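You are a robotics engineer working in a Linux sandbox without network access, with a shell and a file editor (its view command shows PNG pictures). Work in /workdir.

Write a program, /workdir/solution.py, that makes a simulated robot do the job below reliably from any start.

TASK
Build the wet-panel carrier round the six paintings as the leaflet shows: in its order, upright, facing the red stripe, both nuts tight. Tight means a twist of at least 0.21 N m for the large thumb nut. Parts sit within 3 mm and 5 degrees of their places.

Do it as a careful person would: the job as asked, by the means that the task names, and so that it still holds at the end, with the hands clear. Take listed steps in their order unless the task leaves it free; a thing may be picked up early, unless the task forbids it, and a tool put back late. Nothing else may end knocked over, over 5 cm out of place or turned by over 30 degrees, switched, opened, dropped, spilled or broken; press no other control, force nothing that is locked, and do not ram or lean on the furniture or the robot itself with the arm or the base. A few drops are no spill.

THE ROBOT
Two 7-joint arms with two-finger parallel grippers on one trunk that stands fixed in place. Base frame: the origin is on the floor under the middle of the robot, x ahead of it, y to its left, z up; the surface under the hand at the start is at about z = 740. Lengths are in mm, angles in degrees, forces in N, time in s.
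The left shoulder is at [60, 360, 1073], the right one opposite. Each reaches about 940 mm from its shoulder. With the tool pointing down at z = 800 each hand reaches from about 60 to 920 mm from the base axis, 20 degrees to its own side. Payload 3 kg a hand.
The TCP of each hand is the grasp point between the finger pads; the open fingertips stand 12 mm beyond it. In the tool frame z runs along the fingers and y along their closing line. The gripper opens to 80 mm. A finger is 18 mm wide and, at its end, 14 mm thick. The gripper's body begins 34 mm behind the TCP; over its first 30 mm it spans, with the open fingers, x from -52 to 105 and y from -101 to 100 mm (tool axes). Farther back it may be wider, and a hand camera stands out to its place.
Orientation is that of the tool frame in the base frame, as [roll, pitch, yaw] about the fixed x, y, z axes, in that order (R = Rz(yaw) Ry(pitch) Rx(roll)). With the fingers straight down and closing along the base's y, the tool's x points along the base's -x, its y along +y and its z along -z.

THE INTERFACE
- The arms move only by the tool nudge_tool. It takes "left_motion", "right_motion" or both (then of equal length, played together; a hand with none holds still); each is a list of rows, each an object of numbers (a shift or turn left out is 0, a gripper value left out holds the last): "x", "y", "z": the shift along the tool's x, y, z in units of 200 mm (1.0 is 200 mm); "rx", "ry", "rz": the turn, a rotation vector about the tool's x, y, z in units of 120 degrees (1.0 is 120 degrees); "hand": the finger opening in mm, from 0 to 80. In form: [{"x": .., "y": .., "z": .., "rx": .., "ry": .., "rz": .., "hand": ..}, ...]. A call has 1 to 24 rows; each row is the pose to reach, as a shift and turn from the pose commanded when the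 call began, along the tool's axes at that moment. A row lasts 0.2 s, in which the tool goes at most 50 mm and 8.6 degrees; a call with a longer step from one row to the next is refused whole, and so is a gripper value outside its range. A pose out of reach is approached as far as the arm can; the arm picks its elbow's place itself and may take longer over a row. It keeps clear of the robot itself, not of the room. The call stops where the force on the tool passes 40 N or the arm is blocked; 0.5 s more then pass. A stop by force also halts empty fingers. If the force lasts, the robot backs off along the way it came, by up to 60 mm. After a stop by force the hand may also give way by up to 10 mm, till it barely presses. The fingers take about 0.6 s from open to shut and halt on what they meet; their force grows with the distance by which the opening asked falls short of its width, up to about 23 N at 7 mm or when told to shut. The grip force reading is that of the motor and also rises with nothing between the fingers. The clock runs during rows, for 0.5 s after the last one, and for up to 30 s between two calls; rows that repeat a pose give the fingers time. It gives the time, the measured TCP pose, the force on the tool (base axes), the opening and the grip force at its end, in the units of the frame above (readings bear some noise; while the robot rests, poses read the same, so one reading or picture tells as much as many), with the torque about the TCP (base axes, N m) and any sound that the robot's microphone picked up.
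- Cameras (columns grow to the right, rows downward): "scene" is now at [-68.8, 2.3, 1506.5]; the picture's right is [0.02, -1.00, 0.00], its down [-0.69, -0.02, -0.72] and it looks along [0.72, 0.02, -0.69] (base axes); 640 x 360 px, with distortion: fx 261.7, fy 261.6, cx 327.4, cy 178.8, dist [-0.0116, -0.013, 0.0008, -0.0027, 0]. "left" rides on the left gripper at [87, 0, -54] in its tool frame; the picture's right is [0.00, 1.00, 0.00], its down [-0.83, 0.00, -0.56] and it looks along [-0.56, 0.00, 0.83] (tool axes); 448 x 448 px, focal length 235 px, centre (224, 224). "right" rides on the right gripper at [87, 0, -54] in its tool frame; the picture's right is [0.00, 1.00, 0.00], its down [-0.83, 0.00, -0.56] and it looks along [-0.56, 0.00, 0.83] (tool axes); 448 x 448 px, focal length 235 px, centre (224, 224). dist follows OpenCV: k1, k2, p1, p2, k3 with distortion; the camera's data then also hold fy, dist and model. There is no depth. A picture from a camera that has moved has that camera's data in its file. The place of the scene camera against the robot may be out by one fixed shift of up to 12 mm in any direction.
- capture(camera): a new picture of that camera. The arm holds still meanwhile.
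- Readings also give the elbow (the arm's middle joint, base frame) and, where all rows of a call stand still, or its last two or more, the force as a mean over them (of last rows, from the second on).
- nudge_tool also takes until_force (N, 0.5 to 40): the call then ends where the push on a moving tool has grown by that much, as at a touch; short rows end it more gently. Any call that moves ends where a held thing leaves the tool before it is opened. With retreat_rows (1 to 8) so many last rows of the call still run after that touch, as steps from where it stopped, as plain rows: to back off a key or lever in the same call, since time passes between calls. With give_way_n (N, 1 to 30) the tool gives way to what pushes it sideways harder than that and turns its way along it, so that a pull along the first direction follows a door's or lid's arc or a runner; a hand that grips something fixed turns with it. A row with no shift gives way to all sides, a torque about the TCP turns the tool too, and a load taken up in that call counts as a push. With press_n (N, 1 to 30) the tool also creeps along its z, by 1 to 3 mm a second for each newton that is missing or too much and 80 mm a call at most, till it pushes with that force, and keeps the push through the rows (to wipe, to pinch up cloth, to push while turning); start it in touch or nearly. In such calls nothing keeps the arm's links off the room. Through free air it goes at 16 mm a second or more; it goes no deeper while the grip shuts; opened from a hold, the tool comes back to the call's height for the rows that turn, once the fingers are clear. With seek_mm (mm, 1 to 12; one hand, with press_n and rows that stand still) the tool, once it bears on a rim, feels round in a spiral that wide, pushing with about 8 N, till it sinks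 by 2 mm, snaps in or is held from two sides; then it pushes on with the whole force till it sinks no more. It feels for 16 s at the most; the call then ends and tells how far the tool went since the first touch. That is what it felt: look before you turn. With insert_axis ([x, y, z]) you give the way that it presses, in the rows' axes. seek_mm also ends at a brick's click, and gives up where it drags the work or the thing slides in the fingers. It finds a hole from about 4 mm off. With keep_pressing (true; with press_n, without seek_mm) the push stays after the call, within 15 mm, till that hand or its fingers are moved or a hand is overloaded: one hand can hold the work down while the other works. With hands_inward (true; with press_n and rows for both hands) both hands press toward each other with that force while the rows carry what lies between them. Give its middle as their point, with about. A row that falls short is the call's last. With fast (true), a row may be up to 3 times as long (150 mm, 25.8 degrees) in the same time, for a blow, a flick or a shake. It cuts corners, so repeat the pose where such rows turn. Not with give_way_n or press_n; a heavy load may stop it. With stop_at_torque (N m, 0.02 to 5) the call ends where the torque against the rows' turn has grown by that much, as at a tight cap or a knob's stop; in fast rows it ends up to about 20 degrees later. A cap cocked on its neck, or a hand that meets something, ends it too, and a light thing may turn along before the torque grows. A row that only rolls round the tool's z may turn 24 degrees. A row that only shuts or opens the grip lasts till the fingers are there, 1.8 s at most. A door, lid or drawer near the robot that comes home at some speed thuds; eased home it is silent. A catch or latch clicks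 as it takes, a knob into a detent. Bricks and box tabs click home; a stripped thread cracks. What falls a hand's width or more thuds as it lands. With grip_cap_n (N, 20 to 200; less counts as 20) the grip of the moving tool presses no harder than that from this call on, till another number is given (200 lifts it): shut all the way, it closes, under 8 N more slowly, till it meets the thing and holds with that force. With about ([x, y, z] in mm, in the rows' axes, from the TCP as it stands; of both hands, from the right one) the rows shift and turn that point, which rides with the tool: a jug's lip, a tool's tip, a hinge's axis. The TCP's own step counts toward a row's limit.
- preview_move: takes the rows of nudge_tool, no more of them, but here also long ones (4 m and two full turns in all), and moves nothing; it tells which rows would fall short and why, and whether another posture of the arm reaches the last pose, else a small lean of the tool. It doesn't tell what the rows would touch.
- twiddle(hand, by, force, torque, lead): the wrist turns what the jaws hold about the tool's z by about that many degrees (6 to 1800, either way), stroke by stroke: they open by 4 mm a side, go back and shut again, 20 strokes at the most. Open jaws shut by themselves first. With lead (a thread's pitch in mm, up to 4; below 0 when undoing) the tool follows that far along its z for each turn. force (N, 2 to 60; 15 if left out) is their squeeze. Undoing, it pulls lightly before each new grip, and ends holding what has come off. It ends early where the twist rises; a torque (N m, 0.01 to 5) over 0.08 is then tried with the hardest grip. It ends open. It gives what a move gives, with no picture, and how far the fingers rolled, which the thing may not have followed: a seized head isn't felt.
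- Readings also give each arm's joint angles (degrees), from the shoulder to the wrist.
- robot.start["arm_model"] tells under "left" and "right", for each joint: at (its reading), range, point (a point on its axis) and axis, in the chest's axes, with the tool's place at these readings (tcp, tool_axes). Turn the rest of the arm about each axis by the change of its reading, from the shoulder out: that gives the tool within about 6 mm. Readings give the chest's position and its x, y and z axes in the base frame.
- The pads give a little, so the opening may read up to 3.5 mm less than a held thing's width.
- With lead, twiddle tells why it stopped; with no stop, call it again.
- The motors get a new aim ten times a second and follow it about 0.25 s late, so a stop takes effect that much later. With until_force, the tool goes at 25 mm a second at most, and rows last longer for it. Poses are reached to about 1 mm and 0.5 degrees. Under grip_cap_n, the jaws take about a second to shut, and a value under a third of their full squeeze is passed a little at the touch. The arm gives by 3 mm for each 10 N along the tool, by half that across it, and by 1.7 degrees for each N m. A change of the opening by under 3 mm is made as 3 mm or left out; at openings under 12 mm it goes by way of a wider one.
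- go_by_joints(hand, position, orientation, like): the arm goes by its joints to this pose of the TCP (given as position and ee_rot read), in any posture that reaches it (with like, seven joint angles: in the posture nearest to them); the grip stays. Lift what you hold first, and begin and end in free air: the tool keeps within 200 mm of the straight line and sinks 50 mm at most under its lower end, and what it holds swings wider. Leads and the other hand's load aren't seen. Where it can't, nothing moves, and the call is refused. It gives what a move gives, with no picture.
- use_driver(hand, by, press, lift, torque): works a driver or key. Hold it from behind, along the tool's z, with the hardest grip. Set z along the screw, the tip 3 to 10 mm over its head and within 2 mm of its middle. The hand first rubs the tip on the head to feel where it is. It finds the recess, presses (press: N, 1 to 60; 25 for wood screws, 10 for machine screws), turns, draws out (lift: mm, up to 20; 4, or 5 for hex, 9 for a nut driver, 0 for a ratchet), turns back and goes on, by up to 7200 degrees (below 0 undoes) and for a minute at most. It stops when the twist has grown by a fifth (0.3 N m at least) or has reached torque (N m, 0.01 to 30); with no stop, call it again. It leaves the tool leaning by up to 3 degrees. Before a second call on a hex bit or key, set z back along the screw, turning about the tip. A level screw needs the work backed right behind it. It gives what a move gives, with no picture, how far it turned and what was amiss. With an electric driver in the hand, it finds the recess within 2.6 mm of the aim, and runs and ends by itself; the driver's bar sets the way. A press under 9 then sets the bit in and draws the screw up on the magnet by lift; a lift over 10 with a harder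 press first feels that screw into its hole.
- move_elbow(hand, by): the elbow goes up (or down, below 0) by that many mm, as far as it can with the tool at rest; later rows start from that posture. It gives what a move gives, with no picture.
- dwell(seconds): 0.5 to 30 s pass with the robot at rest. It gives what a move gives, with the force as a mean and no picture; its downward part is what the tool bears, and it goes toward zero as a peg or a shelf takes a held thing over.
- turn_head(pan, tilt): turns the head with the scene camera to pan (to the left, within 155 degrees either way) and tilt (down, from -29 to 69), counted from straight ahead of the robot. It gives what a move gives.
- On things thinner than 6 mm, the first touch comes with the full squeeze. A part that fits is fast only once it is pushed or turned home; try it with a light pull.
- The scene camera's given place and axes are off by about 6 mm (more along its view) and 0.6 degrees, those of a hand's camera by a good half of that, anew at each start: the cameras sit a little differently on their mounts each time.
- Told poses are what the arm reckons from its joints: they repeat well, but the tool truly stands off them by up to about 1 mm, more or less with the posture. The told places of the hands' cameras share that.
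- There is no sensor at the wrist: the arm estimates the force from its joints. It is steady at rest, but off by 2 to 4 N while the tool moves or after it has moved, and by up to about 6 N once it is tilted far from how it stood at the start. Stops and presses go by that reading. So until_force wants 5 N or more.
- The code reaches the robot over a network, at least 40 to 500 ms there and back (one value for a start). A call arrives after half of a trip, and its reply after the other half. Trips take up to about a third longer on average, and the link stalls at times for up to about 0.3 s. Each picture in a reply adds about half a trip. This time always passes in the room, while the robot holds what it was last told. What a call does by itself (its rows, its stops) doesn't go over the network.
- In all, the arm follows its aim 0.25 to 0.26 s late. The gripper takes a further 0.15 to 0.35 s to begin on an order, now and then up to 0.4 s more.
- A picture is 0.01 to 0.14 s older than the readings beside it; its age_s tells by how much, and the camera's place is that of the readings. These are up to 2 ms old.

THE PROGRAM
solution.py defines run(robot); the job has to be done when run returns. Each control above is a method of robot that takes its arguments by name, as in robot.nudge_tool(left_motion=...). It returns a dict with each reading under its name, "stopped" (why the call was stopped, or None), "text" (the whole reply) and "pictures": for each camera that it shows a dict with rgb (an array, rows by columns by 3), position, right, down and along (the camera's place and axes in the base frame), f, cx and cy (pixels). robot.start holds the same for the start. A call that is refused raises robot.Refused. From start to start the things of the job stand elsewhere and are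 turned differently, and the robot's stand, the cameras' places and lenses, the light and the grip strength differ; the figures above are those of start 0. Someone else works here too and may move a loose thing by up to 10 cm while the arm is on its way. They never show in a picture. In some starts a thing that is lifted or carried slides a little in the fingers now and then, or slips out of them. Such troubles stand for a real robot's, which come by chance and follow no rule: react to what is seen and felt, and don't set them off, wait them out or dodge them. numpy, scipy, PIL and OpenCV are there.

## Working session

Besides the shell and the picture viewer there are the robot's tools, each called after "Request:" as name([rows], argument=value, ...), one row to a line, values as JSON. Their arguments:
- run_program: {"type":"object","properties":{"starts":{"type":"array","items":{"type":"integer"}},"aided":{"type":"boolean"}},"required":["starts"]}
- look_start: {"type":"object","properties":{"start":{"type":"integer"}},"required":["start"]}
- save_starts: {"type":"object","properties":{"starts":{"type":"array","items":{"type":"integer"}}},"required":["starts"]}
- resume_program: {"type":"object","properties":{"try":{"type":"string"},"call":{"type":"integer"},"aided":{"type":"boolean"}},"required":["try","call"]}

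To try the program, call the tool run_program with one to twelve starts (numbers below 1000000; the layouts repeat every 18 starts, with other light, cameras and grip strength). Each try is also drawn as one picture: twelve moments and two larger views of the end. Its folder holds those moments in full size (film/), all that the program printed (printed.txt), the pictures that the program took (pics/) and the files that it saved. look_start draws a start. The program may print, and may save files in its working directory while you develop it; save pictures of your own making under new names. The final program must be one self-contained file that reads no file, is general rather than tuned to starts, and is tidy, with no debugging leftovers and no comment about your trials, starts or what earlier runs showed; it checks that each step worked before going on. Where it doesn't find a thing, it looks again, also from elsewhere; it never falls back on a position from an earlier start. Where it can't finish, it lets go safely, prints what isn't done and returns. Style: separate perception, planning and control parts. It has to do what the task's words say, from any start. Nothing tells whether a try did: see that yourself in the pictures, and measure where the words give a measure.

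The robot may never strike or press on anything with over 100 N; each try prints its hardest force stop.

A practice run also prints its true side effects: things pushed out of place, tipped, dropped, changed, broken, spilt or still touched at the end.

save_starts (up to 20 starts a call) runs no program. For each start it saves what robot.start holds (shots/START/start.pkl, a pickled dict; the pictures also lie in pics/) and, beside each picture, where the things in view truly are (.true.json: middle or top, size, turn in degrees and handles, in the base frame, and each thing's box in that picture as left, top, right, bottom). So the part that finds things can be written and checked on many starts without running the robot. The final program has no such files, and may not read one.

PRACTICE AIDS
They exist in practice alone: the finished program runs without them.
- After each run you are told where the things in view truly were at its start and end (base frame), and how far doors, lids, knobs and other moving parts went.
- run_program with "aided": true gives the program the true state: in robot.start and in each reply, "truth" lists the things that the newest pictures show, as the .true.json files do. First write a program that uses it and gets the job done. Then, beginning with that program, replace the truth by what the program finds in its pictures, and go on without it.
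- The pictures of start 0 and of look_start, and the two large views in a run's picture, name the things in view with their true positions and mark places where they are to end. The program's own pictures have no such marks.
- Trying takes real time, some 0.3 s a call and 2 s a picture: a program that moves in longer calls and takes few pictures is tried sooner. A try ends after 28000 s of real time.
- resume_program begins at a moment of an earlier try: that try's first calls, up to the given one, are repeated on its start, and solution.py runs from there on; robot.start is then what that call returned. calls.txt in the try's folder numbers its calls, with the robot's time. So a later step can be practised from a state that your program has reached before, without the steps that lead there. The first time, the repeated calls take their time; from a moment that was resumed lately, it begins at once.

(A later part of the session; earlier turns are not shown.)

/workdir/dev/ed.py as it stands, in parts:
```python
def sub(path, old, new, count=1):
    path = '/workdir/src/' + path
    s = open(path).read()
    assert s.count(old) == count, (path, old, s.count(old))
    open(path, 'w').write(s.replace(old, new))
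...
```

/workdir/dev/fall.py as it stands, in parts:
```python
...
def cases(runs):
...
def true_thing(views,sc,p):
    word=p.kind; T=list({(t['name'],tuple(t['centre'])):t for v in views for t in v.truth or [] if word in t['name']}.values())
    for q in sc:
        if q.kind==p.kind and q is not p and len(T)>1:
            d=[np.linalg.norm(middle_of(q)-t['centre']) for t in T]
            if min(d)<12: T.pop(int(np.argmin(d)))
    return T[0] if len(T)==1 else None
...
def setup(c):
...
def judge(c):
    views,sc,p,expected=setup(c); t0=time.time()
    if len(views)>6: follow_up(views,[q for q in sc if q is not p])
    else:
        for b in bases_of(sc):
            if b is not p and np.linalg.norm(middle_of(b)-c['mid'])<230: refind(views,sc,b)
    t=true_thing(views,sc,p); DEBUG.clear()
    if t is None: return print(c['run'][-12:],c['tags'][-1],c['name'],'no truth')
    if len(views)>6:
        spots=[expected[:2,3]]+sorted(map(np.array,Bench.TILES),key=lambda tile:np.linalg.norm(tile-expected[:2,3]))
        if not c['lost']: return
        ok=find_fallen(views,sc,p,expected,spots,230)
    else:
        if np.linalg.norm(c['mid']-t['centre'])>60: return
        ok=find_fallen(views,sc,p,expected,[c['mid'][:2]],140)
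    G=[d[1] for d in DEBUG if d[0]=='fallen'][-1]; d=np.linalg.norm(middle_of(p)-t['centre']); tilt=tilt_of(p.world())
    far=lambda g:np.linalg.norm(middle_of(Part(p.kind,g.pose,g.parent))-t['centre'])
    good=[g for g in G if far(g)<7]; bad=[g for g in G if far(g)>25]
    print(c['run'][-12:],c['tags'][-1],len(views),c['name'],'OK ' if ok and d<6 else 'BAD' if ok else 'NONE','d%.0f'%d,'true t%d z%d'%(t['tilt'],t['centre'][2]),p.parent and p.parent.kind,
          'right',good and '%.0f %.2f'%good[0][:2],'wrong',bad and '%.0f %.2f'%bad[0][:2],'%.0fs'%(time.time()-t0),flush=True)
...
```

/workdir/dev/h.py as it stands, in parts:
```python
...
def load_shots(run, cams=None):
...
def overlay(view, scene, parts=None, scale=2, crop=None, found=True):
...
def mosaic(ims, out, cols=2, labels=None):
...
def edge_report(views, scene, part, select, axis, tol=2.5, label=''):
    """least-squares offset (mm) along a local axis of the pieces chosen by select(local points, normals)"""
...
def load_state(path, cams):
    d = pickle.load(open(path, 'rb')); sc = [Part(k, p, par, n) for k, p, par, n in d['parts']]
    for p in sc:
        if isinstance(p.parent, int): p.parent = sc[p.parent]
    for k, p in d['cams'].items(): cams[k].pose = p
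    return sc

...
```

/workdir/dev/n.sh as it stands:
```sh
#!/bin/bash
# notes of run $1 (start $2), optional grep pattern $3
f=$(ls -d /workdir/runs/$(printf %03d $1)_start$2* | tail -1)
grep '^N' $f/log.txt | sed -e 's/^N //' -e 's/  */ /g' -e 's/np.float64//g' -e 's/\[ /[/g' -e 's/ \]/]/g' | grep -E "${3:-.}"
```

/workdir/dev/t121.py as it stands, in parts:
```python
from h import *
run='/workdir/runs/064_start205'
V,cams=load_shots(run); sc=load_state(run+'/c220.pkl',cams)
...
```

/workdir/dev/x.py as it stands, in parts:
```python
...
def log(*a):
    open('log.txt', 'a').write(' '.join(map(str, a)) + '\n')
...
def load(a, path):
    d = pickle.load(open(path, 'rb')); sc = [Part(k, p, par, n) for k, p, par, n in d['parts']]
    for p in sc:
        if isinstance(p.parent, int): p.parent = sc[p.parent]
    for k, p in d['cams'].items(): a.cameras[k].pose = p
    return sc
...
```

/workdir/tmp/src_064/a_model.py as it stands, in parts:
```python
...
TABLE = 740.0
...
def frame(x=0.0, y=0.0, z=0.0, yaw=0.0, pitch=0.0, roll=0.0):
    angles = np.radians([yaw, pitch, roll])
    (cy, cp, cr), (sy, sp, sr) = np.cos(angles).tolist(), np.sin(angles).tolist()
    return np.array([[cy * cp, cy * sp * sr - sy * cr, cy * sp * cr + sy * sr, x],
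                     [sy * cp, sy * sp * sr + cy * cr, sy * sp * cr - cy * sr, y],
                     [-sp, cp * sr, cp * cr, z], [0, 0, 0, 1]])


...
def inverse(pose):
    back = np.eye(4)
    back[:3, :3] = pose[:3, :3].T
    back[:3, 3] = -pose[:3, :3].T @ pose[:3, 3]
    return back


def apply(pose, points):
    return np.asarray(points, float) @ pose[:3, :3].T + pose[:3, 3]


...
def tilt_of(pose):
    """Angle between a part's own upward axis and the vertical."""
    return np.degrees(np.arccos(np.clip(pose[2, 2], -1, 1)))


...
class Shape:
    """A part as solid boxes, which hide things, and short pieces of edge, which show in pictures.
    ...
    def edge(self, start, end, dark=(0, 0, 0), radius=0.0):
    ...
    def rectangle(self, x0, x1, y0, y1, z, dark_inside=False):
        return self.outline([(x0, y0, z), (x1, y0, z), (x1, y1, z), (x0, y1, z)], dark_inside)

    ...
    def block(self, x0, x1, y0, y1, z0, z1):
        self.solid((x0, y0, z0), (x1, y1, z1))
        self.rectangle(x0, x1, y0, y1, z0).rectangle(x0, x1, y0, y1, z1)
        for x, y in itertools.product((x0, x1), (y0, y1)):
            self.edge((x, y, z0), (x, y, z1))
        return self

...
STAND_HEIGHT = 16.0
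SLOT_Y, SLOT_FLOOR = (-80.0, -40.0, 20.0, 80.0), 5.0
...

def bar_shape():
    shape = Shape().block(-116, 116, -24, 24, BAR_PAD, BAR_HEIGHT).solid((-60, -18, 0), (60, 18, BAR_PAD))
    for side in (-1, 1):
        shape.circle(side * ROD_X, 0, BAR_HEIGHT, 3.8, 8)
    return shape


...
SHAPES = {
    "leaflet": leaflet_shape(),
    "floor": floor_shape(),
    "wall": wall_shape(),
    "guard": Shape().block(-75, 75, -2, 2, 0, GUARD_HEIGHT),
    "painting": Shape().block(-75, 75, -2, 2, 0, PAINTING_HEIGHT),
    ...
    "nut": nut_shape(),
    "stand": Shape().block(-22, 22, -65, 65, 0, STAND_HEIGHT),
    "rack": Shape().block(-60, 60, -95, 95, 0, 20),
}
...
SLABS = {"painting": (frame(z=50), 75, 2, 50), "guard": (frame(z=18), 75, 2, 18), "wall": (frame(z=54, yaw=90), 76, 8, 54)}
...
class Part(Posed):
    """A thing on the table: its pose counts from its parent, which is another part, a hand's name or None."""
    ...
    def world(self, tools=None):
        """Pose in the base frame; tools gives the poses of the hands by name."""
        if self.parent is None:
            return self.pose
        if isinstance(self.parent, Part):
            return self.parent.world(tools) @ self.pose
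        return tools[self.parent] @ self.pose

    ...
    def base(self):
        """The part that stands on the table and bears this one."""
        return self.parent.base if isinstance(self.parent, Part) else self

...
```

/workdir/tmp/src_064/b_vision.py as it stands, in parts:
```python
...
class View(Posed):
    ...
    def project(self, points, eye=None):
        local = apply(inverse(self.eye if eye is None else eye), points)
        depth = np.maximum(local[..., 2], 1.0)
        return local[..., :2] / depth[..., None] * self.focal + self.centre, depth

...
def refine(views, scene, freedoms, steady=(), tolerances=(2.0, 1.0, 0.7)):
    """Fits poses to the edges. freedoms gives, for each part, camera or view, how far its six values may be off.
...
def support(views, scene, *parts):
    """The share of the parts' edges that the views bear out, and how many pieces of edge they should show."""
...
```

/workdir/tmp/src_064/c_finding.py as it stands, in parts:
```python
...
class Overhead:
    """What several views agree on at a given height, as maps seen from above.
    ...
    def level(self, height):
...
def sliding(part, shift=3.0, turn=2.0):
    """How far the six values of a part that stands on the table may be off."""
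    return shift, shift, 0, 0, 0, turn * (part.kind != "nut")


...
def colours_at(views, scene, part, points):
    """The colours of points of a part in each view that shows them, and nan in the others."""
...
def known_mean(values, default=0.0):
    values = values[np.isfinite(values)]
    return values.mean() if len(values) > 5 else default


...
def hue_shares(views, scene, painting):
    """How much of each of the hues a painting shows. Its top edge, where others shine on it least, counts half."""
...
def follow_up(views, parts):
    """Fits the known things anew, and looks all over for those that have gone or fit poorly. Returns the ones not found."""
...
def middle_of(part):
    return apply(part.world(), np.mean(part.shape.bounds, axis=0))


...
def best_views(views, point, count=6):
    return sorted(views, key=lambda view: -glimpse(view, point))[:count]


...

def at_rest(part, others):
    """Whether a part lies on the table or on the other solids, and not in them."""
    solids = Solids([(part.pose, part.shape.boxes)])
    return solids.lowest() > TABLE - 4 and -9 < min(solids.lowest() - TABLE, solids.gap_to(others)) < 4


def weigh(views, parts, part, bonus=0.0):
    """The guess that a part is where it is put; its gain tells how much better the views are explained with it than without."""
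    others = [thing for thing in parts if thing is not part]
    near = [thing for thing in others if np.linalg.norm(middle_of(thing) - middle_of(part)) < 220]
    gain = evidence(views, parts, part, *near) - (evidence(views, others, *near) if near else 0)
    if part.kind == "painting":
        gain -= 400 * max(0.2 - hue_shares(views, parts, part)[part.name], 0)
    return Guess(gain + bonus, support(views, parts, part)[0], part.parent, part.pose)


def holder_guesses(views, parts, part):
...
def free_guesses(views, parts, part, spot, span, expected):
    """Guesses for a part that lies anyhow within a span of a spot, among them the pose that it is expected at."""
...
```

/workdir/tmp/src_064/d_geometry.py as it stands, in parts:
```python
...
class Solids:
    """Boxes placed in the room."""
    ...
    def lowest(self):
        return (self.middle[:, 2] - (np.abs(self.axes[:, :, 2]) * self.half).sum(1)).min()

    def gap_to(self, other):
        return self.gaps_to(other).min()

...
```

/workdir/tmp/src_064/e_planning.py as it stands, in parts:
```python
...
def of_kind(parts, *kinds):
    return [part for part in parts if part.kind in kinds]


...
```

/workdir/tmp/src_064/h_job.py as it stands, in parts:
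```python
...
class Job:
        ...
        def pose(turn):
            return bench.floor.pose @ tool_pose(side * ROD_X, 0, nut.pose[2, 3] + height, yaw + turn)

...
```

```bash
cd /workdir; dev/n.sh 64 196 | awk '/choice nut/{p=1} p' | grep -v '^ \[\|^survey' | cut -c1-170; cd dev; python - <<'E'
import pickle
S=pickle.load(open('/workdir/runs/064_start196/shots.pkl','rb'))
for s in S[-3:]:
    print(s[0],[(t['centre'],t['tilt']) for t in s[2]['truth'] if 'nut' in t['name']])
E
```

```text
== choice nut right 0.3 (60, 0) call 494
sight nut base [0.6 0. 0.] own [0.81 20.82] T d[-0.1 -0.7 0.] yaw 87.0 tilt 0
hold nut k 0 [0.95 0.95] [0.3 0. 0.3] T d[0.5 -0.3 -0.1] yaw 86.8 tilt 0
hold nut k 0 [0.91 0.91] [0.4 0.1 0.2] T d[0.3 -1. 0.1] yaw 82.6 tilt 0
over nut [0.2 0. 0. -0. 0.2 0.] 0.91 base [-0.2 -0. -0.] T d[0.1 -1. 0.] yaw 82.6 tilt 0
nut 0 0.4 0.4
hold nut k 0 [0.9 0.9] [0.3 0.1 0.2] T d[-0.1 -0.1 -0.3] yaw 82.6 tilt 0
over nut [0.3 0. 0.2 -0. 0.2 -0.] 0.91 base [-0. -0. 0.] T d[-0.1 -0.1 -0.2] yaw 82.6 tilt 0
nutmiss [0.1 0.1 0.2] 0.1
== choice nut left 0.4 (0, 0) call 519
sight nut base [-0.5 -0.4 0.] own [0.84 21.41] T d[1. 0.6 0.] yaw 59.0 tilt 0
hold nut k 0 [0.96 0.96] [0.8 0.5 0.1] T d[2.1 -0.2 0.6] yaw 58.8 tilt 0
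!!!! trouble the left hand was stopped on its way ['assemble', 'start_nut', 'reach', 'travel', 'move']
fallen nut True views 12 None [419. -335. 743.] tilt 0 [(15, 0.75), (15, 0.75)] [] T d[-0.1 -0. 3.5] yaw -66.0 tilt 180
== choice nut left 6.1 (45, 5) call 586
sight nut base [-1.3 -0.5 0.] own [0.83 21.37] T d[1.2 0.5 3.5] yaw -66.0 tilt 180
hold nut k 0 [0.74 0.74] [0.6 0.2 -0.4] T d[1.9 0.9 4.] yaw -66.0 tilt 180
!!!! trouble the left hand was stopped on its way ['assemble', 'start_nut', 'reach', 'travel', 'move']
fallen nut False views 12 None [418. -336. 743.] tilt 0 [(1, 0.54), (1, 0.52)] [] 
== choice nut right 1.9 (0, 0) call 704
sight nut base [-2.6 -0.4 0.] own [0.7 20.33] 
held nut k 1 [0.38 0.64] [-0.4 2.9 0.3] T d[1.4 -0.2 2.7] yaw -58.2 tilt 180
!!!! trouble the right hand was stopped on its way ['assemble', 'start_nut', 'reach', 'travel', 'swing']
fallen nut False views 12 None [446. -393. 747.] tilt 0 [(7, 0.79), (7, 0.79)] [] T d[187.3 149.8 20.] yaw 53.0 tilt 180
fallen nut True views 24 None [634. -243. 764.] tilt 0 [(16, 0.81), (16, 0.81)] [] T d[-1. -0.1 2.7] yaw 53.0 tilt 180
== choice nut right 10.5 (165, 5) call 822
sight nut base [1.1 -0.3 0.] own [0.77 20.79] T d[-2.1 0.2 2.7] yaw 53.0 tilt 180
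hold nut k 0 [0.75 0.75] [0. -0. -0.8] T d[-1.6 0.4 2.9] yaw 53.1 tilt 180
hold nut k 0 [0.68 0.68] [0.1 0. 0.3] T d[-0.9 -1.4 2.8] yaw 56.5 tilt 180
over nut [0.1 0. 0. -0. 0.1 -0.] 0.67 base [0.6 0.2 0.2] T d[-0.8 -1.4 2.8] yaw 56.5 tilt 180
nut 0 7.4 9.5
hold nut k 0 [0.59 0.59] [-0.3 0.1 0.6] T d[-2.9 -3. 0.2] yaw 57.5 tilt 180
over nut [-0.1 -0. 0. 0. 0.2 -0.] 0.56 base [0.1 -0.2 0.] T d[-3. -3.1 0.1] yaw 57.5 tilt 180
nut 1 9.2 -6.5
hold nut k 0 [0.63 0.63] [-0.3 0. 0.3] T d[-2.5 -3.8 0.5] yaw 57.5 tilt 180
over nut [-0. -0. 0. 0. 0. -0.] 0.59 base [0.2 -0.2 0.] T d[-2.7 -3.9 0.6] yaw 57.5 tilt 180
nutmiss [4. -1.4 -6.6] 0.4
!!!! trouble a nut has gone down beside its rod ['assemble', 'start_nut']
held nut k 9 [0.55 0.57] [-15.5 14.5 8.5] T d[9.8 -2.9 14.8] yaw 57.8 tilt 180
hold nut k 0 [0.63 0.63] [0.2 0.1 0.5] T d[11.9 -4. 12.7] yaw 57.9 tilt 172
held nut k 8 [0.43 0.6] [16.2 -11.1 -8.1] T d[-2.4 0.6 2.2] yaw 57.8 tilt 172
lowered nut 11.0 8.0
hold nut k 0 [0.7 0.7] [0.4 0.3 -0.5] T d[-2.7 0.4 1.1] yaw 58.0 tilt 180
hold nut k 0 [0.65 0.65] [0.5 0.3 -0.3] T d[-2.8 0.3 1.8] yaw 58.0 tilt 180
lowered nut 1.3 0.2
== choice nut right 10.6 (0, 5) call 937
sight nut base [-1. -0.4 0.] own [0.68 21.67] T d[0.4 0.3 2.7] yaw 58.0 tilt 180
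hold nut k 0 [0.72 0.72] [0.7 0.3 0.3] T d[1.2 -0.9 2.8] yaw 58.0 tilt 180
hold nut k 0 [0.75 0.75] [0.9 0.3 0.2] T d[-1.8 -1.1 2.] yaw 57.6 tilt 180
over nut [0.6 0. 0.2 -0. 0.1 0.] 0.77 base [-0.2 0.4 -0.] T d[-1.5 -1.1 1.9] yaw 57.6 tilt 180
nut 0 1.3 1.3
hold nut k 0 [0.74 0.74] [0.9 0.3 0.2] T d[-0.8 -0.5 2.8] yaw 58.2 tilt 180
over nut [0.7 0. 0.3 0. 0.2 -0.] 0.74 base [-0.1 0.3 0.] T d[-0.6 -0.4 2.8] yaw 58.2 tilt 180
nutmiss [-0.7 -0.4 1.2] 0.3
947 [([633.0, -244.0, 779.0], 180), ([584.0, -42.0, 890.0], 0)]
953 [([682.0, 133.0, 916.0], 180), ([584.0, -42.0, 890.0], 0)]
960 [([683.0, 134.0, 894.0], 180), ([584.0, -42.0, 890.0], 0)]
```

```bash
cd /workdir/dev; cat > t122.py <<'E'
from h import *
def rack_shape():
    shape = Shape().block(-60, 60, -95, 95, 0, 20)
    for y in SLOT_Y:
        for side in (-1, 1):
            shape.edge((-60, y + side * 2.5, 20), (60, y + side * 2.5, 20), dark=-side * Y)
    return shape
SHAPES['rack']=rack_shape(); SHAPES['stand']=Shape().block(-22, 22, -65, 65, 0, STAND_HEIGHT).rectangle(-4.35,4.35,-50.3,50.3,STAND_HEIGHT,True)
for run,st,lo,hi in (('064_start205','c317',305,317),('064_start196','c822',652,822)):
    run='/workdir/runs/'+run
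    V,cams=load_shots(run); sc=load_state(run+f'/{st}.pkl',cams); sc=[p for p in sc if not(p.kind in('guard','nut') and p.parent is None)]
    views=[v for v in V if lo<=int(v.tag)<=hi]
    for r in of_kind(sc,'rack'):
        if support(views,sc,r)[1]<30: continue
        refine(views,sc,{r:sliding(r)}); print(np.round(support(views,sc,r),2))
        for y in SLOT_Y:
            for s in (-1,1): edge_report(views,sc,r,lambda L:(abs(L[:,1]-y-s*2.5)<.1)&(abs(L[:,0])<58),(0,1,0),1.5,f'slot {y} {s}')
    for r in of_kind(sc,'stand'):
        if support(views,sc,r)[1]<30: continue
        refine(views,sc,{r:sliding(r)}); print(np.round(support(views,sc,r),2))
        for s in (-1,1): edge_report(views,sc,r,lambda L:(abs(L[:,0]-s*4.35)<.1),(1,0,0),1.5,f'mort x {s}'); edge_report(views,sc,r,lambda L:(abs(L[:,1]-s*50.3)<.1),(0,1,0),1.5,f'mort y {s}')
E
python t122.py | grep -v none | awk '{printf "%s | ", $0; if(NR%2==0) print ""}' | sed 's/  */ /g'; cat ../src/d_geometry.py
```

```text
[ 0.74 293.9 ] | slot -80.0 -1 n= 33 median 0.04 iqr 0.25 | 
slot -80.0 1 n= 31 median -0.17 iqr 0.16 | slot -40.0 -1 n= 23 median -0.02 iqr 0.10 | 
slot 20.0 -1 n= 3 median -1.14 iqr 0.66 | slot 20.0 1 n= 1 median -0.12 iqr 0.00 | 
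slot 80.0 -1 n= 11 median -0.14 iqr 0.12 | [ 0.9 219.19] | 
mort x -1 n= 38 median 0.02 iqr 0.31 | mort y -1 n= 4 median 0.02 iqr 0.10 | 
mort x 1 n= 40 median 0.17 iqr 0.30 | mort y 1 n= 2 median 0.72 iqr 0.07 | 
[ 0.92 1958.27] | slot -80.0 -1 n=143 median 0.06 iqr 0.45 | 
slot -80.0 1 n=143 median -0.11 iqr 0.33 | slot -40.0 -1 n=149 median -0.03 iqr 0.52 | 
slot -40.0 1 n=149 median -0.20 iqr 0.34 | slot 20.0 -1 n=163 median 0.19 iqr 0.36 | 
slot 20.0 1 n=163 median -0.23 iqr 0.44 | slot 80.0 -1 n=131 median 0.22 iqr 0.37 | 
slot 80.0 1 n=137 median -0.40 iqr 0.38 | [ 0.85 2143.84] | 
slot -80.0 -1 n=184 median 0.12 iqr 0.65 | slot -80.0 1 n=189 median -0.34 iqr 0.63 | 
slot -40.0 -1 n=170 median 0.02 iqr 0.63 | slot -40.0 1 n=183 median -0.29 iqr 0.74 | 
slot 20.0 -1 n=139 median 0.28 iqr 0.61 | slot 20.0 1 n=143 median -0.31 iqr 0.54 | 
slot 80.0 -1 n=129 median 0.14 iqr 0.67 | slot 80.0 1 n=142 median -0.45 iqr 0.79 | 
[ 0.91 645.09] | mort x -1 n=138 median 0.14 iqr 0.42 | 
mort y -1 n= 11 median -0.35 iqr 0.22 | mort x 1 n=148 median 0.26 iqr 0.51 | 
mort y 1 n= 14 median -0.80 iqr 1.20 | [ 0.87 896.75] | 
mort x -1 n=191 median 0.28 iqr 1.13 | mort y -1 n= 22 median 0.53 iqr 1.11 | 
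mort x 1 n=194 median 0.12 iqr 1.07 | mort y 1 n= 15 median 0.26 iqr 0.57 | 


# =====================================================================================
# Planning: reach and clearance
# =====================================================================================

SIDE = {"left": 1.0, "right": -1.0}
DOWN = np.diag([-1.0, 1.0, -1.0, 1.0])


def tool_pose(x, y, z, yaw=0.0, lean=0.0):
    """A tool that points down. At yaw 0 its camera looks along x; a lean lowers the camera's side."""
    return frame(x, y, z, yaw, -lean) @ DOWN


PARK = {hand: tool_pose(330, 620 * SIDE[hand], 1100) for hand in HANDS}
TRUNK = [(-200, -200, 0), (150, 200, 1000)]


def shoulder(hand):
    return np.array([60.0, 360.0 * SIDE[hand], 1073.0])


def swing_and_yaw(hand, pose):
    """The tool's lean as a rotation vector, and its yaw counted the way round that the wrist allows."""
    axis = np.cross(-Z, pose[:3, 2])
    swing = unit(axis + 1e-12) * np.degrees(np.arctan2(np.linalg.norm(axis), -pose[2, 2]))
    yaw = yaw_of(from_twist(np.r_[0, 0, 0, -swing]) @ pose @ DOWN)
    away = pose[:3, 3] - shoulder(hand)
    middle = np.degrees(np.arctan2(away[1], away[0])) - 45 * SIDE[hand]
    return swing, middle + wrap(yaw - middle)


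def forearm(hand, pose):
    """The wrist's middle and the way from it to the flange, with the elbow up."""
    along = pose[:3, 2]
    flange = pose[:3, 3] - 207 * along
    heading = unit((flange - shoulder(hand)) * [1, 1, 0]) - 0.45 * Z
    outward = unit(heading - (heading @ along) * along)
    return flange - 88 * outward, outward, unit(heading)


def reach_left(hand, pose):
    """How much is to spare at the nearest of the arm's limits, in mm; a degree of a joint counts as 3.

    A stretched arm rolls its tool farther than the wrist alone can, by swinging its elbow aside.
    """
    wrist, outward, heading = forearm(hand, pose)
    along = pose[:3, 2]
    stretch = np.linalg.norm(wrist - shoulder(hand))
    roll = np.degrees(np.arctan2(-pose[:3, 1] @ outward, -pose[:3, 0] @ outward))
    bend = np.degrees(np.arccos(heading @ along))
    beyond = abs(wrap(roll + 45 * SIDE[hand])) - 160
    rolling = min(max(stretch - 470, 0) / 6, 24) - beyond
    return min(719 - stretch - 1.5 * max(beyond, 0), stretch - 230, 3 * rolling, 3 * (bend - 12))


def blend(hand, start, end, share):
    """A pose on the straight way between two poses of a tool."""
    (swing0, yaw0), (swing1, yaw1) = swing_and_yaw(hand, start), swing_and_yaw(hand, end)
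    if np.linalg.norm(to_twist(inverse(start) @ end)[3:]) < 25:
        yaw1 = yaw0 + wrap(yaw1 - yaw0)
    place = start[:3, 3] + share * (end[:3, 3] - start[:3, 3])
    return from_twist(np.r_[place, swing0 + share * (swing1 - swing0)]) @ frame(yaw=yaw0 + share * (yaw1 - yaw0)) @ DOWN


def way(hand, poses, step, turn):
    """Poses along the given ones, at most a step and a turn apart; the first is left out."""
    result = []
    for start, end in zip(poses, poses[1:]):
        sample = np.abs(to_twist(inverse(start) @ blend(hand, start, end, 0.01))) * 100
        count = int(np.ceil(max(np.linalg.norm(sample[:3]) / step, np.linalg.norm(sample[3:]) / turn, 1e-3)))
        result += [blend(hand, start, end, (k + 1) / count) for k in range(count)]
    return result


class Linkage:
    """The joints of one arm."""

    def __init__(self, model, chest):
        self.at, self.limits = np.array(model["at"]), np.array(model["range"])
        self.points, self.axes = apply(chest, model["point"]), unit(np.array(model["axis"]) @ chest[:3, :3].T)
        tool = np.eye(4)
        tool[:3, :3], tool[:3, 3] = Rotation.from_matrix(np.transpose(model["tool_axes"])).as_matrix(), model["tcp"]
        self.tool = chest @ tool

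    def forward(self, angles):
        """The tool's pose at these joint angles, and its shift and turn for a degree of each joint."""
        turns = Rotation.from_rotvec(self.axes * (angles - self.at)[:, None], degrees=True).as_matrix()
        chain, points, axes = np.eye(4), [], []
        for turn, point, axis in zip(turns, self.points, self.axes):
            points.append(apply(chain, point))
            axes.append(chain[:3, :3] @ axis)
            chain = chain @ np.r_[np.c_[turn, point - turn @ point], [[0, 0, 0, 1]]]
        pose = chain @ self.tool
        return pose, np.c_[np.radians(np.cross(axes, pose[:3, 3] - np.array(points))), axes].T

    def easy_posture(self, hand, pose):
        """The joint angles for a pose, with the elbow as nearly above the line from shoulder to wrist as the roll allows."""
        angles = np.array([0.0, 10, 0, 115, 0, 55, 0])
        for goal in way(hand, [self.forward(angles)[0], pose], 150.0, 25.0) + [pose] * 4:
            self._approach(angles, goal, fixed=2)
        excess = angles[6] - np.clip(angles[6], self.limits[6, 0] + 1, self.limits[6, 1] - 1)
        for share in [1 / 8] * 8 + [0] * 3 if excess else []:
            angles[6] -= share * excess
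            self._approach(angles, pose, fixed=6)
        return np.clip(angles, *self.limits.T)

    def leeway(self, hand, pose):
        """How many degrees the joints keep from their limits, and the wrist from being straight, at any pose."""
        angles = self.easy_posture(hand, pose)
        if np.linalg.norm(to_twist(inverse(self.forward(angles)[0]) @ pose)) > 1:
            return -np.inf
        return min((angles - self.limits[:, 0]).min(), (self.limits[:, 1] - angles).min(), angles[5] - 10, angles[3] - 20)

    def _approach(self, angles, goal, fixed):
        now, rates = self.forward(angles)
        miss = np.r_[goal[:3, 3] - now[:3, 3], to_twist(goal @ inverse(now))[3:]]
        rates[:, fixed] = 0
        angles += np.linalg.solve(rates.T @ rates + 0.001 * np.eye(7), rates.T @ miss)


class Solids:
    """Boxes placed in the room."""

    def __init__(self, placed):
        placed = list(placed) or [(frame(z=-1000), np.zeros((1, 2, 3)))]
        self.middle = np.concatenate([apply(pose, boxes.mean(1)) for pose, boxes in placed])
        self.half = np.concatenate([(boxes[:, 1] - boxes[:, 0]) / 2 for _, boxes in placed])
        self.axes = np.concatenate([np.tile(pose[:3, :3].T, (len(boxes), 1, 1)) for pose, boxes in placed])

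    @classmethod
    def of_parts(cls, parts, tools=None):
        return cls((part.world(tools), part.shape.hull) for part in parts)

    def lowest(self):
        return (self.middle[:, 2] - (np.abs(self.axes[:, :, 2]) * self.half).sum(1)).min()

    def gap_to(self, other):
        return self.gaps_to(other).min()

    def gaps_to(self, other, enough=60.0):
        """The gap to each box of other solids, never taken too large and no larger than enough; below 0 they overlap."""
        offset, gaps = other.middle[None] - self.middle[:, None], np.full(len(other.middle), enough)
        radii = np.linalg.norm(self.half, axis=1)[:, None] + np.linalg.norm(other.half, axis=1)
        i, j = np.nonzero(np.linalg.norm(offset, axis=2) < radii + enough)
        if not len(i):
            return gaps
        mine, theirs = self.axes[i], other.axes[j]
        crossed = np.cross(mine[:, :, None], theirs[:, None]).reshape(-1, 9, 3)
        size = np.linalg.norm(crossed, axis=2, keepdims=True)
        tests = np.concatenate([mine, theirs, crossed / np.maximum(size, 1e-3)], axis=1)
        spans = [(np.abs(tests @ axes.transpose(0, 2, 1)) * half[:, None]).sum(2)
                 for axes, half in ((mine, self.half[i]), (theirs, other.half[j]))]
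        apart = np.abs((tests * offset[i, j][:, None]).sum(2)) - spans[0] - spans[1]
        apart[:, 6:][size[..., 0] < 1e-3] = -1e3
        np.minimum.at(gaps, j, apart.max(1))
        return gaps


def arm_boxes(hand, pose):
    """The wrist and the forearm, roughly."""
    wrist = forearm(hand, pose)[0]
    line = wrist - shoulder(hand)
    length = np.clip(np.linalg.norm(line), 200, 718)
    ahead = (length ** 2 + 327 ** 2 - 393 ** 2) / (2 * length)
    rise = np.arctan2(line[2], np.hypot(*line[:2])) - np.arctan2(np.sqrt(327 ** 2 - ahead ** 2), length - ahead)
    link = frame(*wrist, np.degrees(np.arctan2(line[1], line[0])), -np.degrees(rise))
    return [(pose, np.array([[(-50, -50, -290), (50, 50, -215)]], float)),
            (link, np.array([[(-393, -70, -55), (55, 70, 55)]], float))]


def other(hand):
    return HANDS[1 - HANDS.index(hand)]


class Room:
    """What one hand, and what it holds, has to keep clear of."""

    def __init__(self, hand, parts, tools, gaps, front=None):
        """The table is taken to be endless, unless the x of its front edge is given."""
        self.hand, self.gap = hand, gaps[hand]
        self.load = [part for part in parts if part.holder == hand]
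        self.things = Solids.of_parts([part for part in parts if part.holder is None])
        self.table = front and Solids([(frame(), np.array([[(front, -2000, 0), (2000, 2000, TABLE)], TRUNK]))])
        second, pose = other(hand), tools[other(hand)]
        self.neighbour = Solids([(pose, finger_boxes(gaps[second])), (pose, PALM_BOXES)] + arm_boxes(second, pose)
                                + [(part.world(tools), part.shape.hull) for part in parts if part.holder == second])

    def spare(self, pose, gap=None, loaded=True):
        """The room left at a pose from the things, from the other arm less a margin, and from the well-known table."""
        placed = [(pose, finger_boxes(self.gap if gap is None else gap)), (pose, PALM_BOXES)]
        placed += [(part.world({self.hand: pose}), part.shape.hull) for part in self.load if loaded]
        solids = Solids(placed + arm_boxes(self.hand, pose))
        height = solids.lowest() - TABLE
        table = min(10 * height, height + 10)
        if self.table and table < 60:
            table = max(table, solids.gap_to(self.table))
        return min(solids.gap_to(self.things), solids.gap_to(self.neighbour) - 10, table)

    def clear(self, poses, wanted):
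        return all(self.spare(pose) >= wanted for pose in poses)

    def routes(self, start, goal, linkage, angles):
        """Ways to a goal over the top of things, the lowest first: a rise, a swing and a descent.

        Each is given as the two poses aloft and the joint angles to swing to, or None for a straight swing.
        """
        near = min(self.spare(start) - 2, self.spare(goal) - 2, 15.0)
        for margin, by_joints in ((35.0, True), (25.0, False), (12.0, True), (5.0, False)):
            for height in np.arange(min(start[2, 3], goal[2, 3]), 1200, 40):
                first, last = self._aloft(start, height), self._aloft(goal, height)
                posture = linkage.easy_posture(self.hand, last) if by_joints else None
                if by_joints:
                    shares = np.linspace(0, 1, int(np.abs(posture - angles).max() / 4) + 3)
                    leaving = angles + linkage.easy_posture(self.hand, first) - linkage.easy_posture(self.hand, start)
                    swing = [linkage.forward(leaving + share * (posture - leaving))[0] for share in shares]
                else:
                    swing = way(self.hand, [first, last], 25.0, 10.0)
                ends = way(self.hand, [start, first], 15.0, 10.0) + way(self.hand, [goal, last], 15.0, 10.0)
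                if self.clear(swing, margin) and self.clear(ends, min(near, margin)):
                    yield first, last, posture
                    break

    def _aloft(self, pose, height):
        """The pose raised to a height and, if need be, drawn in toward the shoulder."""
        pose = raised(pose, max(height - pose[2, 3], 0))
        line = forearm(self.hand, pose)[0] - shoulder(self.hand)
        return frame(*(-unit(line * [1, 1, 0]) * 1.2 * max(np.linalg.norm(line) - 712, 0))) @ pose


def look_pose(target, distance, heading, elevation):
    """The tool pose from which its camera looks at a point, with that heading and from that angle above."""
    pose = tool_pose(0, 0, 0, heading, 55.8 - elevation)
    eye = pose @ CAMERA_MOUNT
    pose[:3, 3] = np.asarray(target) - distance * eye[:3, 2] - eye[:3, 3]
    return pose


def viewpoints(room, target, heading):
    """Tool poses from which the hand can look at a point with about that heading, the best first."""
    choices = itertools.product((0, -18, 18, -36, 36), enumerate((240, 290, 340)), enumerate((52, 65, 40, 78)))
    for off, (_, distance), (_, elevation) in sorted(choices, key=lambda c: abs(c[0]) / 20 + c[1][0] + c[2][0]):
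        pose = look_pose(target, distance, heading + off, elevation)
        if reach_left(room.hand, pose) > 15 and pose[0, 3] > 280 and room.spare(pose, 80) > 45:
            yield pose
```

```bash
cd /workdir/dev; python - <<'E'
from ed import *
sub('a_model.py','''def bar_shape():''','''def stand_shape():
    return Shape().block(-22, 22, -65, 65, 0, STAND_HEIGHT).rectangle(-4.35, 4.35, -50.3, 50.3, STAND_HEIGHT, dark_inside=True)


def rack_shape():
    shape = Shape().block(-60, 60, -95, 95, 0, 20)
    for y, side in itertools.product(SLOT_Y, (-1, 1)):
        shape.edge((-60, y + side * 2.35, 20), (60, y + side * 2.35, 20), dark=-side * Y)
    return shape


def bar_shape():''')
sub('a_model.py','''    "stand": Shape().block(-22, 22, -65, 65, 0, STAND_HEIGHT),
    "rack": Shape().block(-60, 60, -95, 95, 0, 20),''','''    "stand": stand_shape(),
    "rack": rack_shape(),''')
E
sed -i "s/    t=true_thing(views,sc,p); DEBUG.clear()/    t=true_thing(views,sc,p); DEBUG.clear()\n    if len(views)>6 and not c['lost']: return/" fall.py
export OMP_NUM_THREADS=1 OPENBLAS_NUM_THREADS=1; (timeout 560 python fall.py wide -1 '058_start16[4569]|064_start205' > ../tmp/fw0.txt 2>&1 &) ; timeout 560 python fall.py wide -1 '058_start1(68|71)|start19[67]|055_start15[02]' > ../tmp/fw1.txt 2>&1; sleep 100; cat ../tmp/fw0.txt ../tmp/fw1.txt
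```

```text
058_start164 261 12 guard OK  d2 true t90 z742 None right 63 0.96 wrong 12 0.70 9s
058_start165 262 12 guard OK  d2 true t90 z742 None right 71 0.95 wrong 28 0.68 12s
058_start166 304 12 guard OK  d1 true t90 z742 None right 102 0.94 wrong 46 0.70 11s
058_start169 305 12 guard OK  d3 true t90 z742 None right 33 0.65 wrong 58 0.72 98s
064_start205 301 12 guard BAD d30 true t0 z758 None right 19 0.61 wrong 48 0.68 91s
055_start150 326 12 purple painting OK  d1 true t0 z795 rack right 120 0.94 wrong 53 0.63 18s
055_start152 362 12 purple painting OK  d1 true t90 z762 None right 107 0.94 wrong 42 0.63 22s
058_start168 234 12 guard OK  d1 true t90 z742 None right 97 0.94 wrong 49 0.75 12s
058_start171 214 12 guard BAD d812 true t90 z2 None right [] wrong 49 0.79 18s
063_start196 710 12 nut OK  d1 true t0 z767 None right 19 0.79 wrong 1 0.52 21s
063_start197 287 12 purple painting OK  d0 true t3 z795 rack right 83 0.88 wrong 37 0.55 20s
064_start196 586 12 nut OK  d4 true t180 z747 None right 15 0.76 wrong 1 0.56 20s
064_start196 652 nut no truth
064_start196 770 12 nut OK  d3 true t180 z767 None right 10 0.79 wrong 4 0.57 19s
```

```bash
cd /workdir/dev; cat > t123.py <<'E'
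from fall import *
ims=[]
for r in sys.argv[1:]:
    c=next(c for c in cases(['/workdir/runs/'+r]) if c['lost']); views,sc,p,expected=setup(c); follow_up(views,[q for q in sc if q is not p])
    t=true_thing(views,sc,p); G=list(free_guesses(views,sc,p,expected[:2,3],230,expected)); G.sort(key=lambda g:-g.gain); shown=[]
    others=Solids((q.world(),q.shape.boxes) for q in sc if q is not p)
    for g in G:
        p.pose=g.pose; m=middle_of(p)
        if any(np.linalg.norm(m-s)<20 for s in shown): continue
        shown.append(m); base=min([q for q in sc if q is not p],key=lambda q:np.linalg.norm(middle_of(q)-m))
        print(r,'%.0f %.2f'%g[:2],np.round(m),'tilt %.0f'%tilt_of(g.pose),'d%.0f'%np.linalg.norm(m-t['centre']),'gap %.1f'%Solids([(g.pose,p.shape.boxes)]).gap_to(others),base.name,np.round(apply(inverse(base.world()),m)))
        if len(shown)<3:
            v=best_views(views,m)[0]; px=v.project(m[None])[0][0]; x,y=np.clip(447-px,80,367).astype(int); ims.append(overlay(v,sc,[p],2,(x-80,y-80,x+80,y+80)))
        if len(shown)==4: break
mosaic(ims,'../tmp/m1.png',4)
E
python t123.py 058_start169 064_start205 058_start168 058_start171
```

```text
058_start169 -4 0.45 [461. 215. 753.] tilt 110 d230 gap -1.0 handle [24. 31. 13.]
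058_start169 -10 0.20 [735. 303. 756.] tilt 89 d131 gap -7.2 blue painting [ 12. -21.  10.]
058_start169 -21 0.45 [777. 352. 765.] tilt 91 d154 gap -5.2 rack [-5. -1. 25.]
058_start169 -21 0.56 [719. 329. 759.] tilt 91 d105 gap -4.2 blue painting [-18. -23.  13.]
064_start205 48 0.68 [ 583. -244.  745.] tilt 106 d30 gap 8.7 nut [  6. -99.   5.]
064_start205 22 0.65 [ 521. -337.  752.] tilt 45 d109 gap -1.1 nut [ 29. -54.  12.]
064_start205 21 0.62 [ 578. -222.  747.] tilt 66 d27 gap -6.2 nut [  1. -76.   7.]
064_start205 19 0.61 [ 558. -235.  759.] tilt 1 d2 gap 24.3 nut [66. 48. 19.]
058_start168 97 0.94 [ 462. -362.  742.] tilt 89 d1 gap 27.6 nut [-121.    5.    2.]
058_start168 49 0.75 [ 460. -331.  742.] tilt 88 d32 gap -2.5 nut [-122.   36.    2.]
058_start168 2 0.51 [ 427. -388.  747.] tilt 74 d43 gap 57.3 nut [-155.  -20.    7.]
058_start168 0 0.00 [ 252. -394.  758.] tilt 0 d213 gap 60.0 orange painting [ 218. -239.   13.]
058_start171 4 0.57 [384. 696. 754.] tilt 26 d792 gap 60.0 stand [-224. -213.   14.]
058_start171 -0 0.55 [557. 559. 758.] tilt 17 d786 gap 12.4 stand [-110.  -24.   18.]
058_start171 -3 0.72 [458. 277. 751.] tilt 76 d774 gap -8.0 handle [38. -4. 11.]
058_start171 -9 0.57 [554. 305. 745.] tilt 90 d779 gap -8.9 blue painting [ -0. -16.  -0.]
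```

View /workdir/tmp/m1.png

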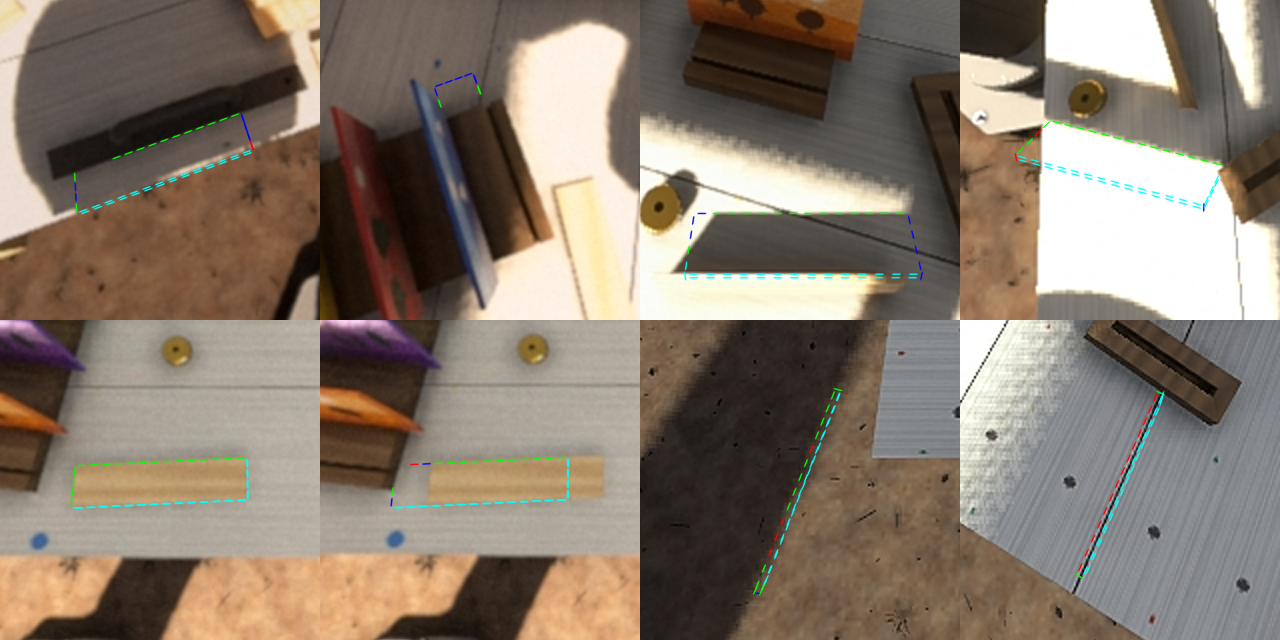

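```bash
cd /workdir/dev; python - <<'E'
from ed import *
sub('c_finding.py','''def at_rest(part, others):
    """Whether a part lies on the table or on the other solids, and not in them."""
    solids = Solids([(part.pose, part.shape.boxes)])
    return solids.lowest() > TABLE - 4 and -9 < min(solids.lowest() - TABLE, solids.gap_to(others)) < 4
''','''def at_rest(part, others):
    """Whether a part lies on the table or on the other solids, and not in them. A slab that slants has to lean on them."""
    solids = Solids([(part.pose, part.shape.boxes)])
    height, gap = solids.lowest() - TABLE, solids.gap_to(others)
    slants = part.kind in SLABS and np.abs(part.pose[2, :3]).max() < np.cos(np.radians(8))
    return height > -4 and gap > -9 and (gap < 4 or height < 4 and not slants)


def wood_share(views, scene, slab):
    """How much of a slab's faces has the warm colour of wood, leaving out what the sun bleaches."""
    middle, width, half, height = SLABS[slab.kind]
    grid = itertools.product(np.linspace(-0.9, 0.9, 13) * width, (-half - 0.3, half + 0.3), np.linspace(-0.7, 0.7, 5) * height)
    red, _, blue = colours_at(views, scene, slab, apply(middle, list(grid))).T
    return known_mean(np.clip((red - blue) / (red + blue + 20) * 12 - 0.8, 0, 1)[blue < 200], 1.0)
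''')
sub('c_finding.py','''        gain -= 400 * max(0.2 - hue_shares(views, parts, part)[part.name], 0)
''','''        gain -= 400 * max(0.2 - hue_shares(views, parts, part)[part.name], 0)
    elif part.kind in SLABS:
        gain -= 120 * max(0.6 - wood_share(views, parts, part), 0)
''')
E
sed -i "s/'gap %.1f'%Solids/'wood %.2f'%wood_share(best_views(views,m),sc,p),'gap %.1f'%Solids/; s/if len(shown)==4/if len(shown)==3/" t123.py
cat > t124.py <<'E'
from h import *
import re
# wood_share of the true guards and walls, and of bare table, in the first survey of many starts
out=[]
for f in sorted(glob.glob('/workdir/runs/06[34]*/shots.pkl')+glob.glob('/workdir/runs/05[46]*/shots.pkl')):
    R=os.path.dirname(f); L=open(R+'/log.txt').read().split('\n'); k=next((i for i,l in enumerate(L) if l.startswith('N survey')),None)
    C=sorted(glob.glob(R+'/c[0-9]*.pkl'),key=lambda f:int(f.split('/')[-1][1:-4]))
    if not C: continue
    V,cams=load_shots(R); sc=load_state(C[0],cams); V=V[:12]; follow_up(V,[p for p in sc if p.base.kind in('rack','stand')])
    w=[wood_share(best_views(V,middle_of(p)),sc,p) for p in sc if p.kind in('guard','wall')]
    b=[]
    for x,y in ((600,650),(850,640),(560,-500),(850,-480)):
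        g=Part('guard',frame(x,y,TABLE+2,roll=90)); b.append(wood_share(best_views(V,middle_of(g)),sc+[g],g))
    print(R[-3:],np.round(w,1),np.round(b,1),end=' | ' if len(out)%2==0 else '\n',flush=True); out.append(1)
E
export OMP_NUM_THREADS=1 OPENBLAS_NUM_THREADS=1; (timeout 500 python t124.py > ../tmp/w.txt 2>&1 &); python t123.py 064_start205 058_start169 058_start171 058_start165; sleep 120; cat ../tmp/w.txt
```

```text
064_start205 19 0.61 [ 558. -235.  759.] tilt 1 d2 wood 0.86 gap 24.3 nut [66. 48. 19.]
064_start205 10 0.65 [ 521. -337.  752.] tilt 45 d109 wood 0.50 gap -1.1 nut [ 29. -54.  12.]
064_start205 -1 0.52 [ 569. -275.  759.] tilt 1 d42 wood 0.62 gap 9.4 nut [77.  8. 19.]
058_start169 -21 0.45 [777. 352. 765.] tilt 91 d154 wood 0.90 gap -5.2 rack [-5. -1. 25.]
058_start169 -21 0.20 [735. 303. 756.] tilt 89 d131 wood 0.51 gap -7.2 blue painting [ 12. -21.  10.]
058_start169 -21 0.56 [719. 329. 759.] tilt 91 d105 wood 0.93 gap -4.2 blue painting [-18. -23.  13.]
058_start171 -9 0.59 [634. 313. 778.] tilt 5 d830 wood 0.83 gap -5.4 red painting [-26.  -0.  33.]
058_start171 -75 0.72 [458. 277. 751.] tilt 76 d774 wood 0.00 gap -8.0 handle [38. -4. 11.]
058_start171 -81 0.57 [554. 305. 745.] tilt 90 d779 wood 0.00 gap -8.9 blue painting [ -0. -16.  -0.]
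058_start165 71 0.95 [500. 385. 742.] tilt 89 d2 wood 1.00 gap 2.5 stand [  2. -90.   2.]
058_start165 33 0.64 [350. 329. 758.] tilt 8 d163 wood 0.67 gap 1.0 handle [-68. -42.  18.]
058_start165 27 0.71 [502. 365. 742.] tilt 91 d19 wood 0.86 gap 2.6 stand [ 22. -93.   2.]
138 [1. 1. 1. 1.] [0. 0. 0. 0.] | 139 [1. 1. 1. 1.] [0.  0.2 0.  0. ]
140 [1.  0.8 1.  1. ] [0.2 0.  0.  0. ] | 141 [0.5 0.9 0.9 0.9] [1.  0.  0.9 0.7]
142 [1.  0.9 1.  1. ] [0.  0.1 0.  0. ] | 143 [1. 1. 1. 1.] [0. 0. 0. 0.]
144 [1.  0.9 1.  1. ] [0.  0.  0.3 0. ] | 145 [0.9 1.  1.  0.9] [0. 1. 0. 0.]
146 [0.9 1.  1.  1. ] [0.8 0.7 0.2 0.4] | 147 [0.7 1.  1.  1. ] [0. 0. 0. 0.]
148 [1. 1. 1. 1.] [0.  0.  1.  0.4] | 149 [1.  1.  1.  0.9] [0. 0. 0. 0.]
156 [1. 1. 1. 1.] [0.  0.3 1.  0. ] | 157 [1.  0.9 1.  1. ] [0.2 0.  0.  0. ]
158 [0.7 1.  0.9 1. ] [0. 0. 0. 0.] | 159 [0.8 1.  0.9 0.9] [0.  0.  0.9 0.7]
160 [1.  0.8 1.  1. ] [0. 0. 0. 0.] | 161 [1.  0.8 1.  0.9] [0. 0. 0. 0.]
162 [0.9 1.  1.  1. ] [1.  0.1 0.1 0. ] | 163 [1. 1. 1. 1.] [0. 1. 0. 0.]
187 [1. 1. 1. 1.] [0.  0.1 0.  0. ] | 189 [1.  0.9 1.  1. ] [0.3 0.1 0.  0. ]
190 [0.9 1.  1.  1. ] [0.2 0.2 1.  0.9] | 191 [1.  0.8 1.  1. ] [0.7 0.3 1.  1. ]
192 [1. 1. 1. 1.] [0. 0. 0. 0.] | 193 [1.  0.8 1.  1. ] [0.  0.  0.  0.1]
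194 [0.9 1.  1.  1. ] [0.4 0.2 0.1 0. ] | 195 [0.7 1.  1.  1. ] [0.  0.1 1.  0.9]
196 [0.8 1.  1.  1. ] [0. 0. 0. 0.] | 197 [0.7 1.  1.  1. ] [1.  0.2 0.  0.3]
198 [1.  0.9 1.  1. ] [0.  0.  0.1 0. ] | 188 [1.  0.9 1.  1. ] [0.3 0.3 0.7 0.6]
192 [1. 1. 1. 1.] [0. 0. 0. 0.] | 196 [0.8 1.  1.  1. ] [0. 0. 0. 0.]
199 [1.  1.  1.  0.9] [0. 0. 0. 0.] | 200 [0.9 1.  1.  1. ] [0.  0.1 0.  0. ]
201 [1.  0.8 1.  1. ] [0.  0.  0.1 0. ] | 202 [1.  1.  0.9 1. ] [0.  0.  0.9 0.4]
```

```bash
cd /workdir/dev; cat > t125.py <<'E'
from h import *
from scipy.signal import find_peaks
n=0
for f in sorted(glob.glob('/workdir/runs/06[34]*/shots.pkl')+glob.glob('/workdir/runs/05[46]*/shots.pkl')):
    R=os.path.dirname(f); C=sorted(glob.glob(R+'/c[0-9]*.pkl'),key=lambda f:int(f.split('/')[-1][1:-4]))
    if not C or not os.path.exists(R+'/area.pkl'): continue
    V,cams=load_shots(R); sc=load_state(C[0],cams); V=V[:12]; area=pickle.load(open(R+'/area.pkl','rb'))
    fr=pickle.load(open(R+'/front.pkl','rb')) if os.path.exists(R+'/front.pkl') else area[0][0]-17
    strip=np.array([[fr-120,-400],[fr+40,500]]); ov=Overhead(V,strip,[]); L=ov.level(0)
    prof=np.percentile(-L[...,0],35,axis=1); pk,_=find_peaks(prof,height=.08)
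    print(R[-3:],'L%d'%(int(R[-3:])%18),'%.0f:'%fr,' '.join('%.0f(%.2f)'%(strip[0,0]+3*i,prof[i]) for i in pk),end=' | ' if n%2==0 else '\n'); n+=1
E
python t125.py
```

```text
138 L12 449: 449(0.47) | 139 L13 351: 351(0.44)
140 L14 340: 349(0.52) | 141 L15 350: 350(0.55)
142 L16 298: 298(0.47) | 143 L17 392: 401(0.43)
144 L0 499: 496(0.30) | 145 L1 401: 401(0.46)
146 L2 449: 449(0.49) | 147 L3 349: 349(0.45)
148 L4 447: 447(0.43) | 149 L5 451: 451(0.36)
156 L12 448: 448(0.45) | 157 L13 350: 350(0.53)
158 L14 349: 349(0.54) | 159 L15 351: 351(0.49)
160 L16 299: 299(0.48) | 161 L17 400: 400(0.44)
162 L0 499: 499(0.30) | 163 L1 400: 400(0.41)
187 L7 448: 448(0.34) | 189 L9 399: 399(0.47)
190 L10 498: 498(0.32) | 191 L11 400: 400(0.55)
192 L12 450: 450(0.43) | 193 L13 351: 351(0.43)
194 L14 352: 352(0.46) | 195 L15 351: 351(0.44)
196 L16 299: 299(0.50) | 197 L17 400: 400(0.56)
198 L0 499: 499(0.31) | 188 L8 450: 450(0.43)
192 L12 450: 450(0.42) | 196 L16 299: 299(0.50)
199 L1 401: 401(0.45) | 200 L2 451: 451(0.36)
201 L3 350: 350(0.49) | 202 L4 448: 448(0.43)
203 L5 450: 450(0.45) | 204 L6 401: 401(0.47)
205 L7 450: 450(0.40) | 206 L8 449: 449(0.47)
207 L9 401: 401(0.54) | 
```

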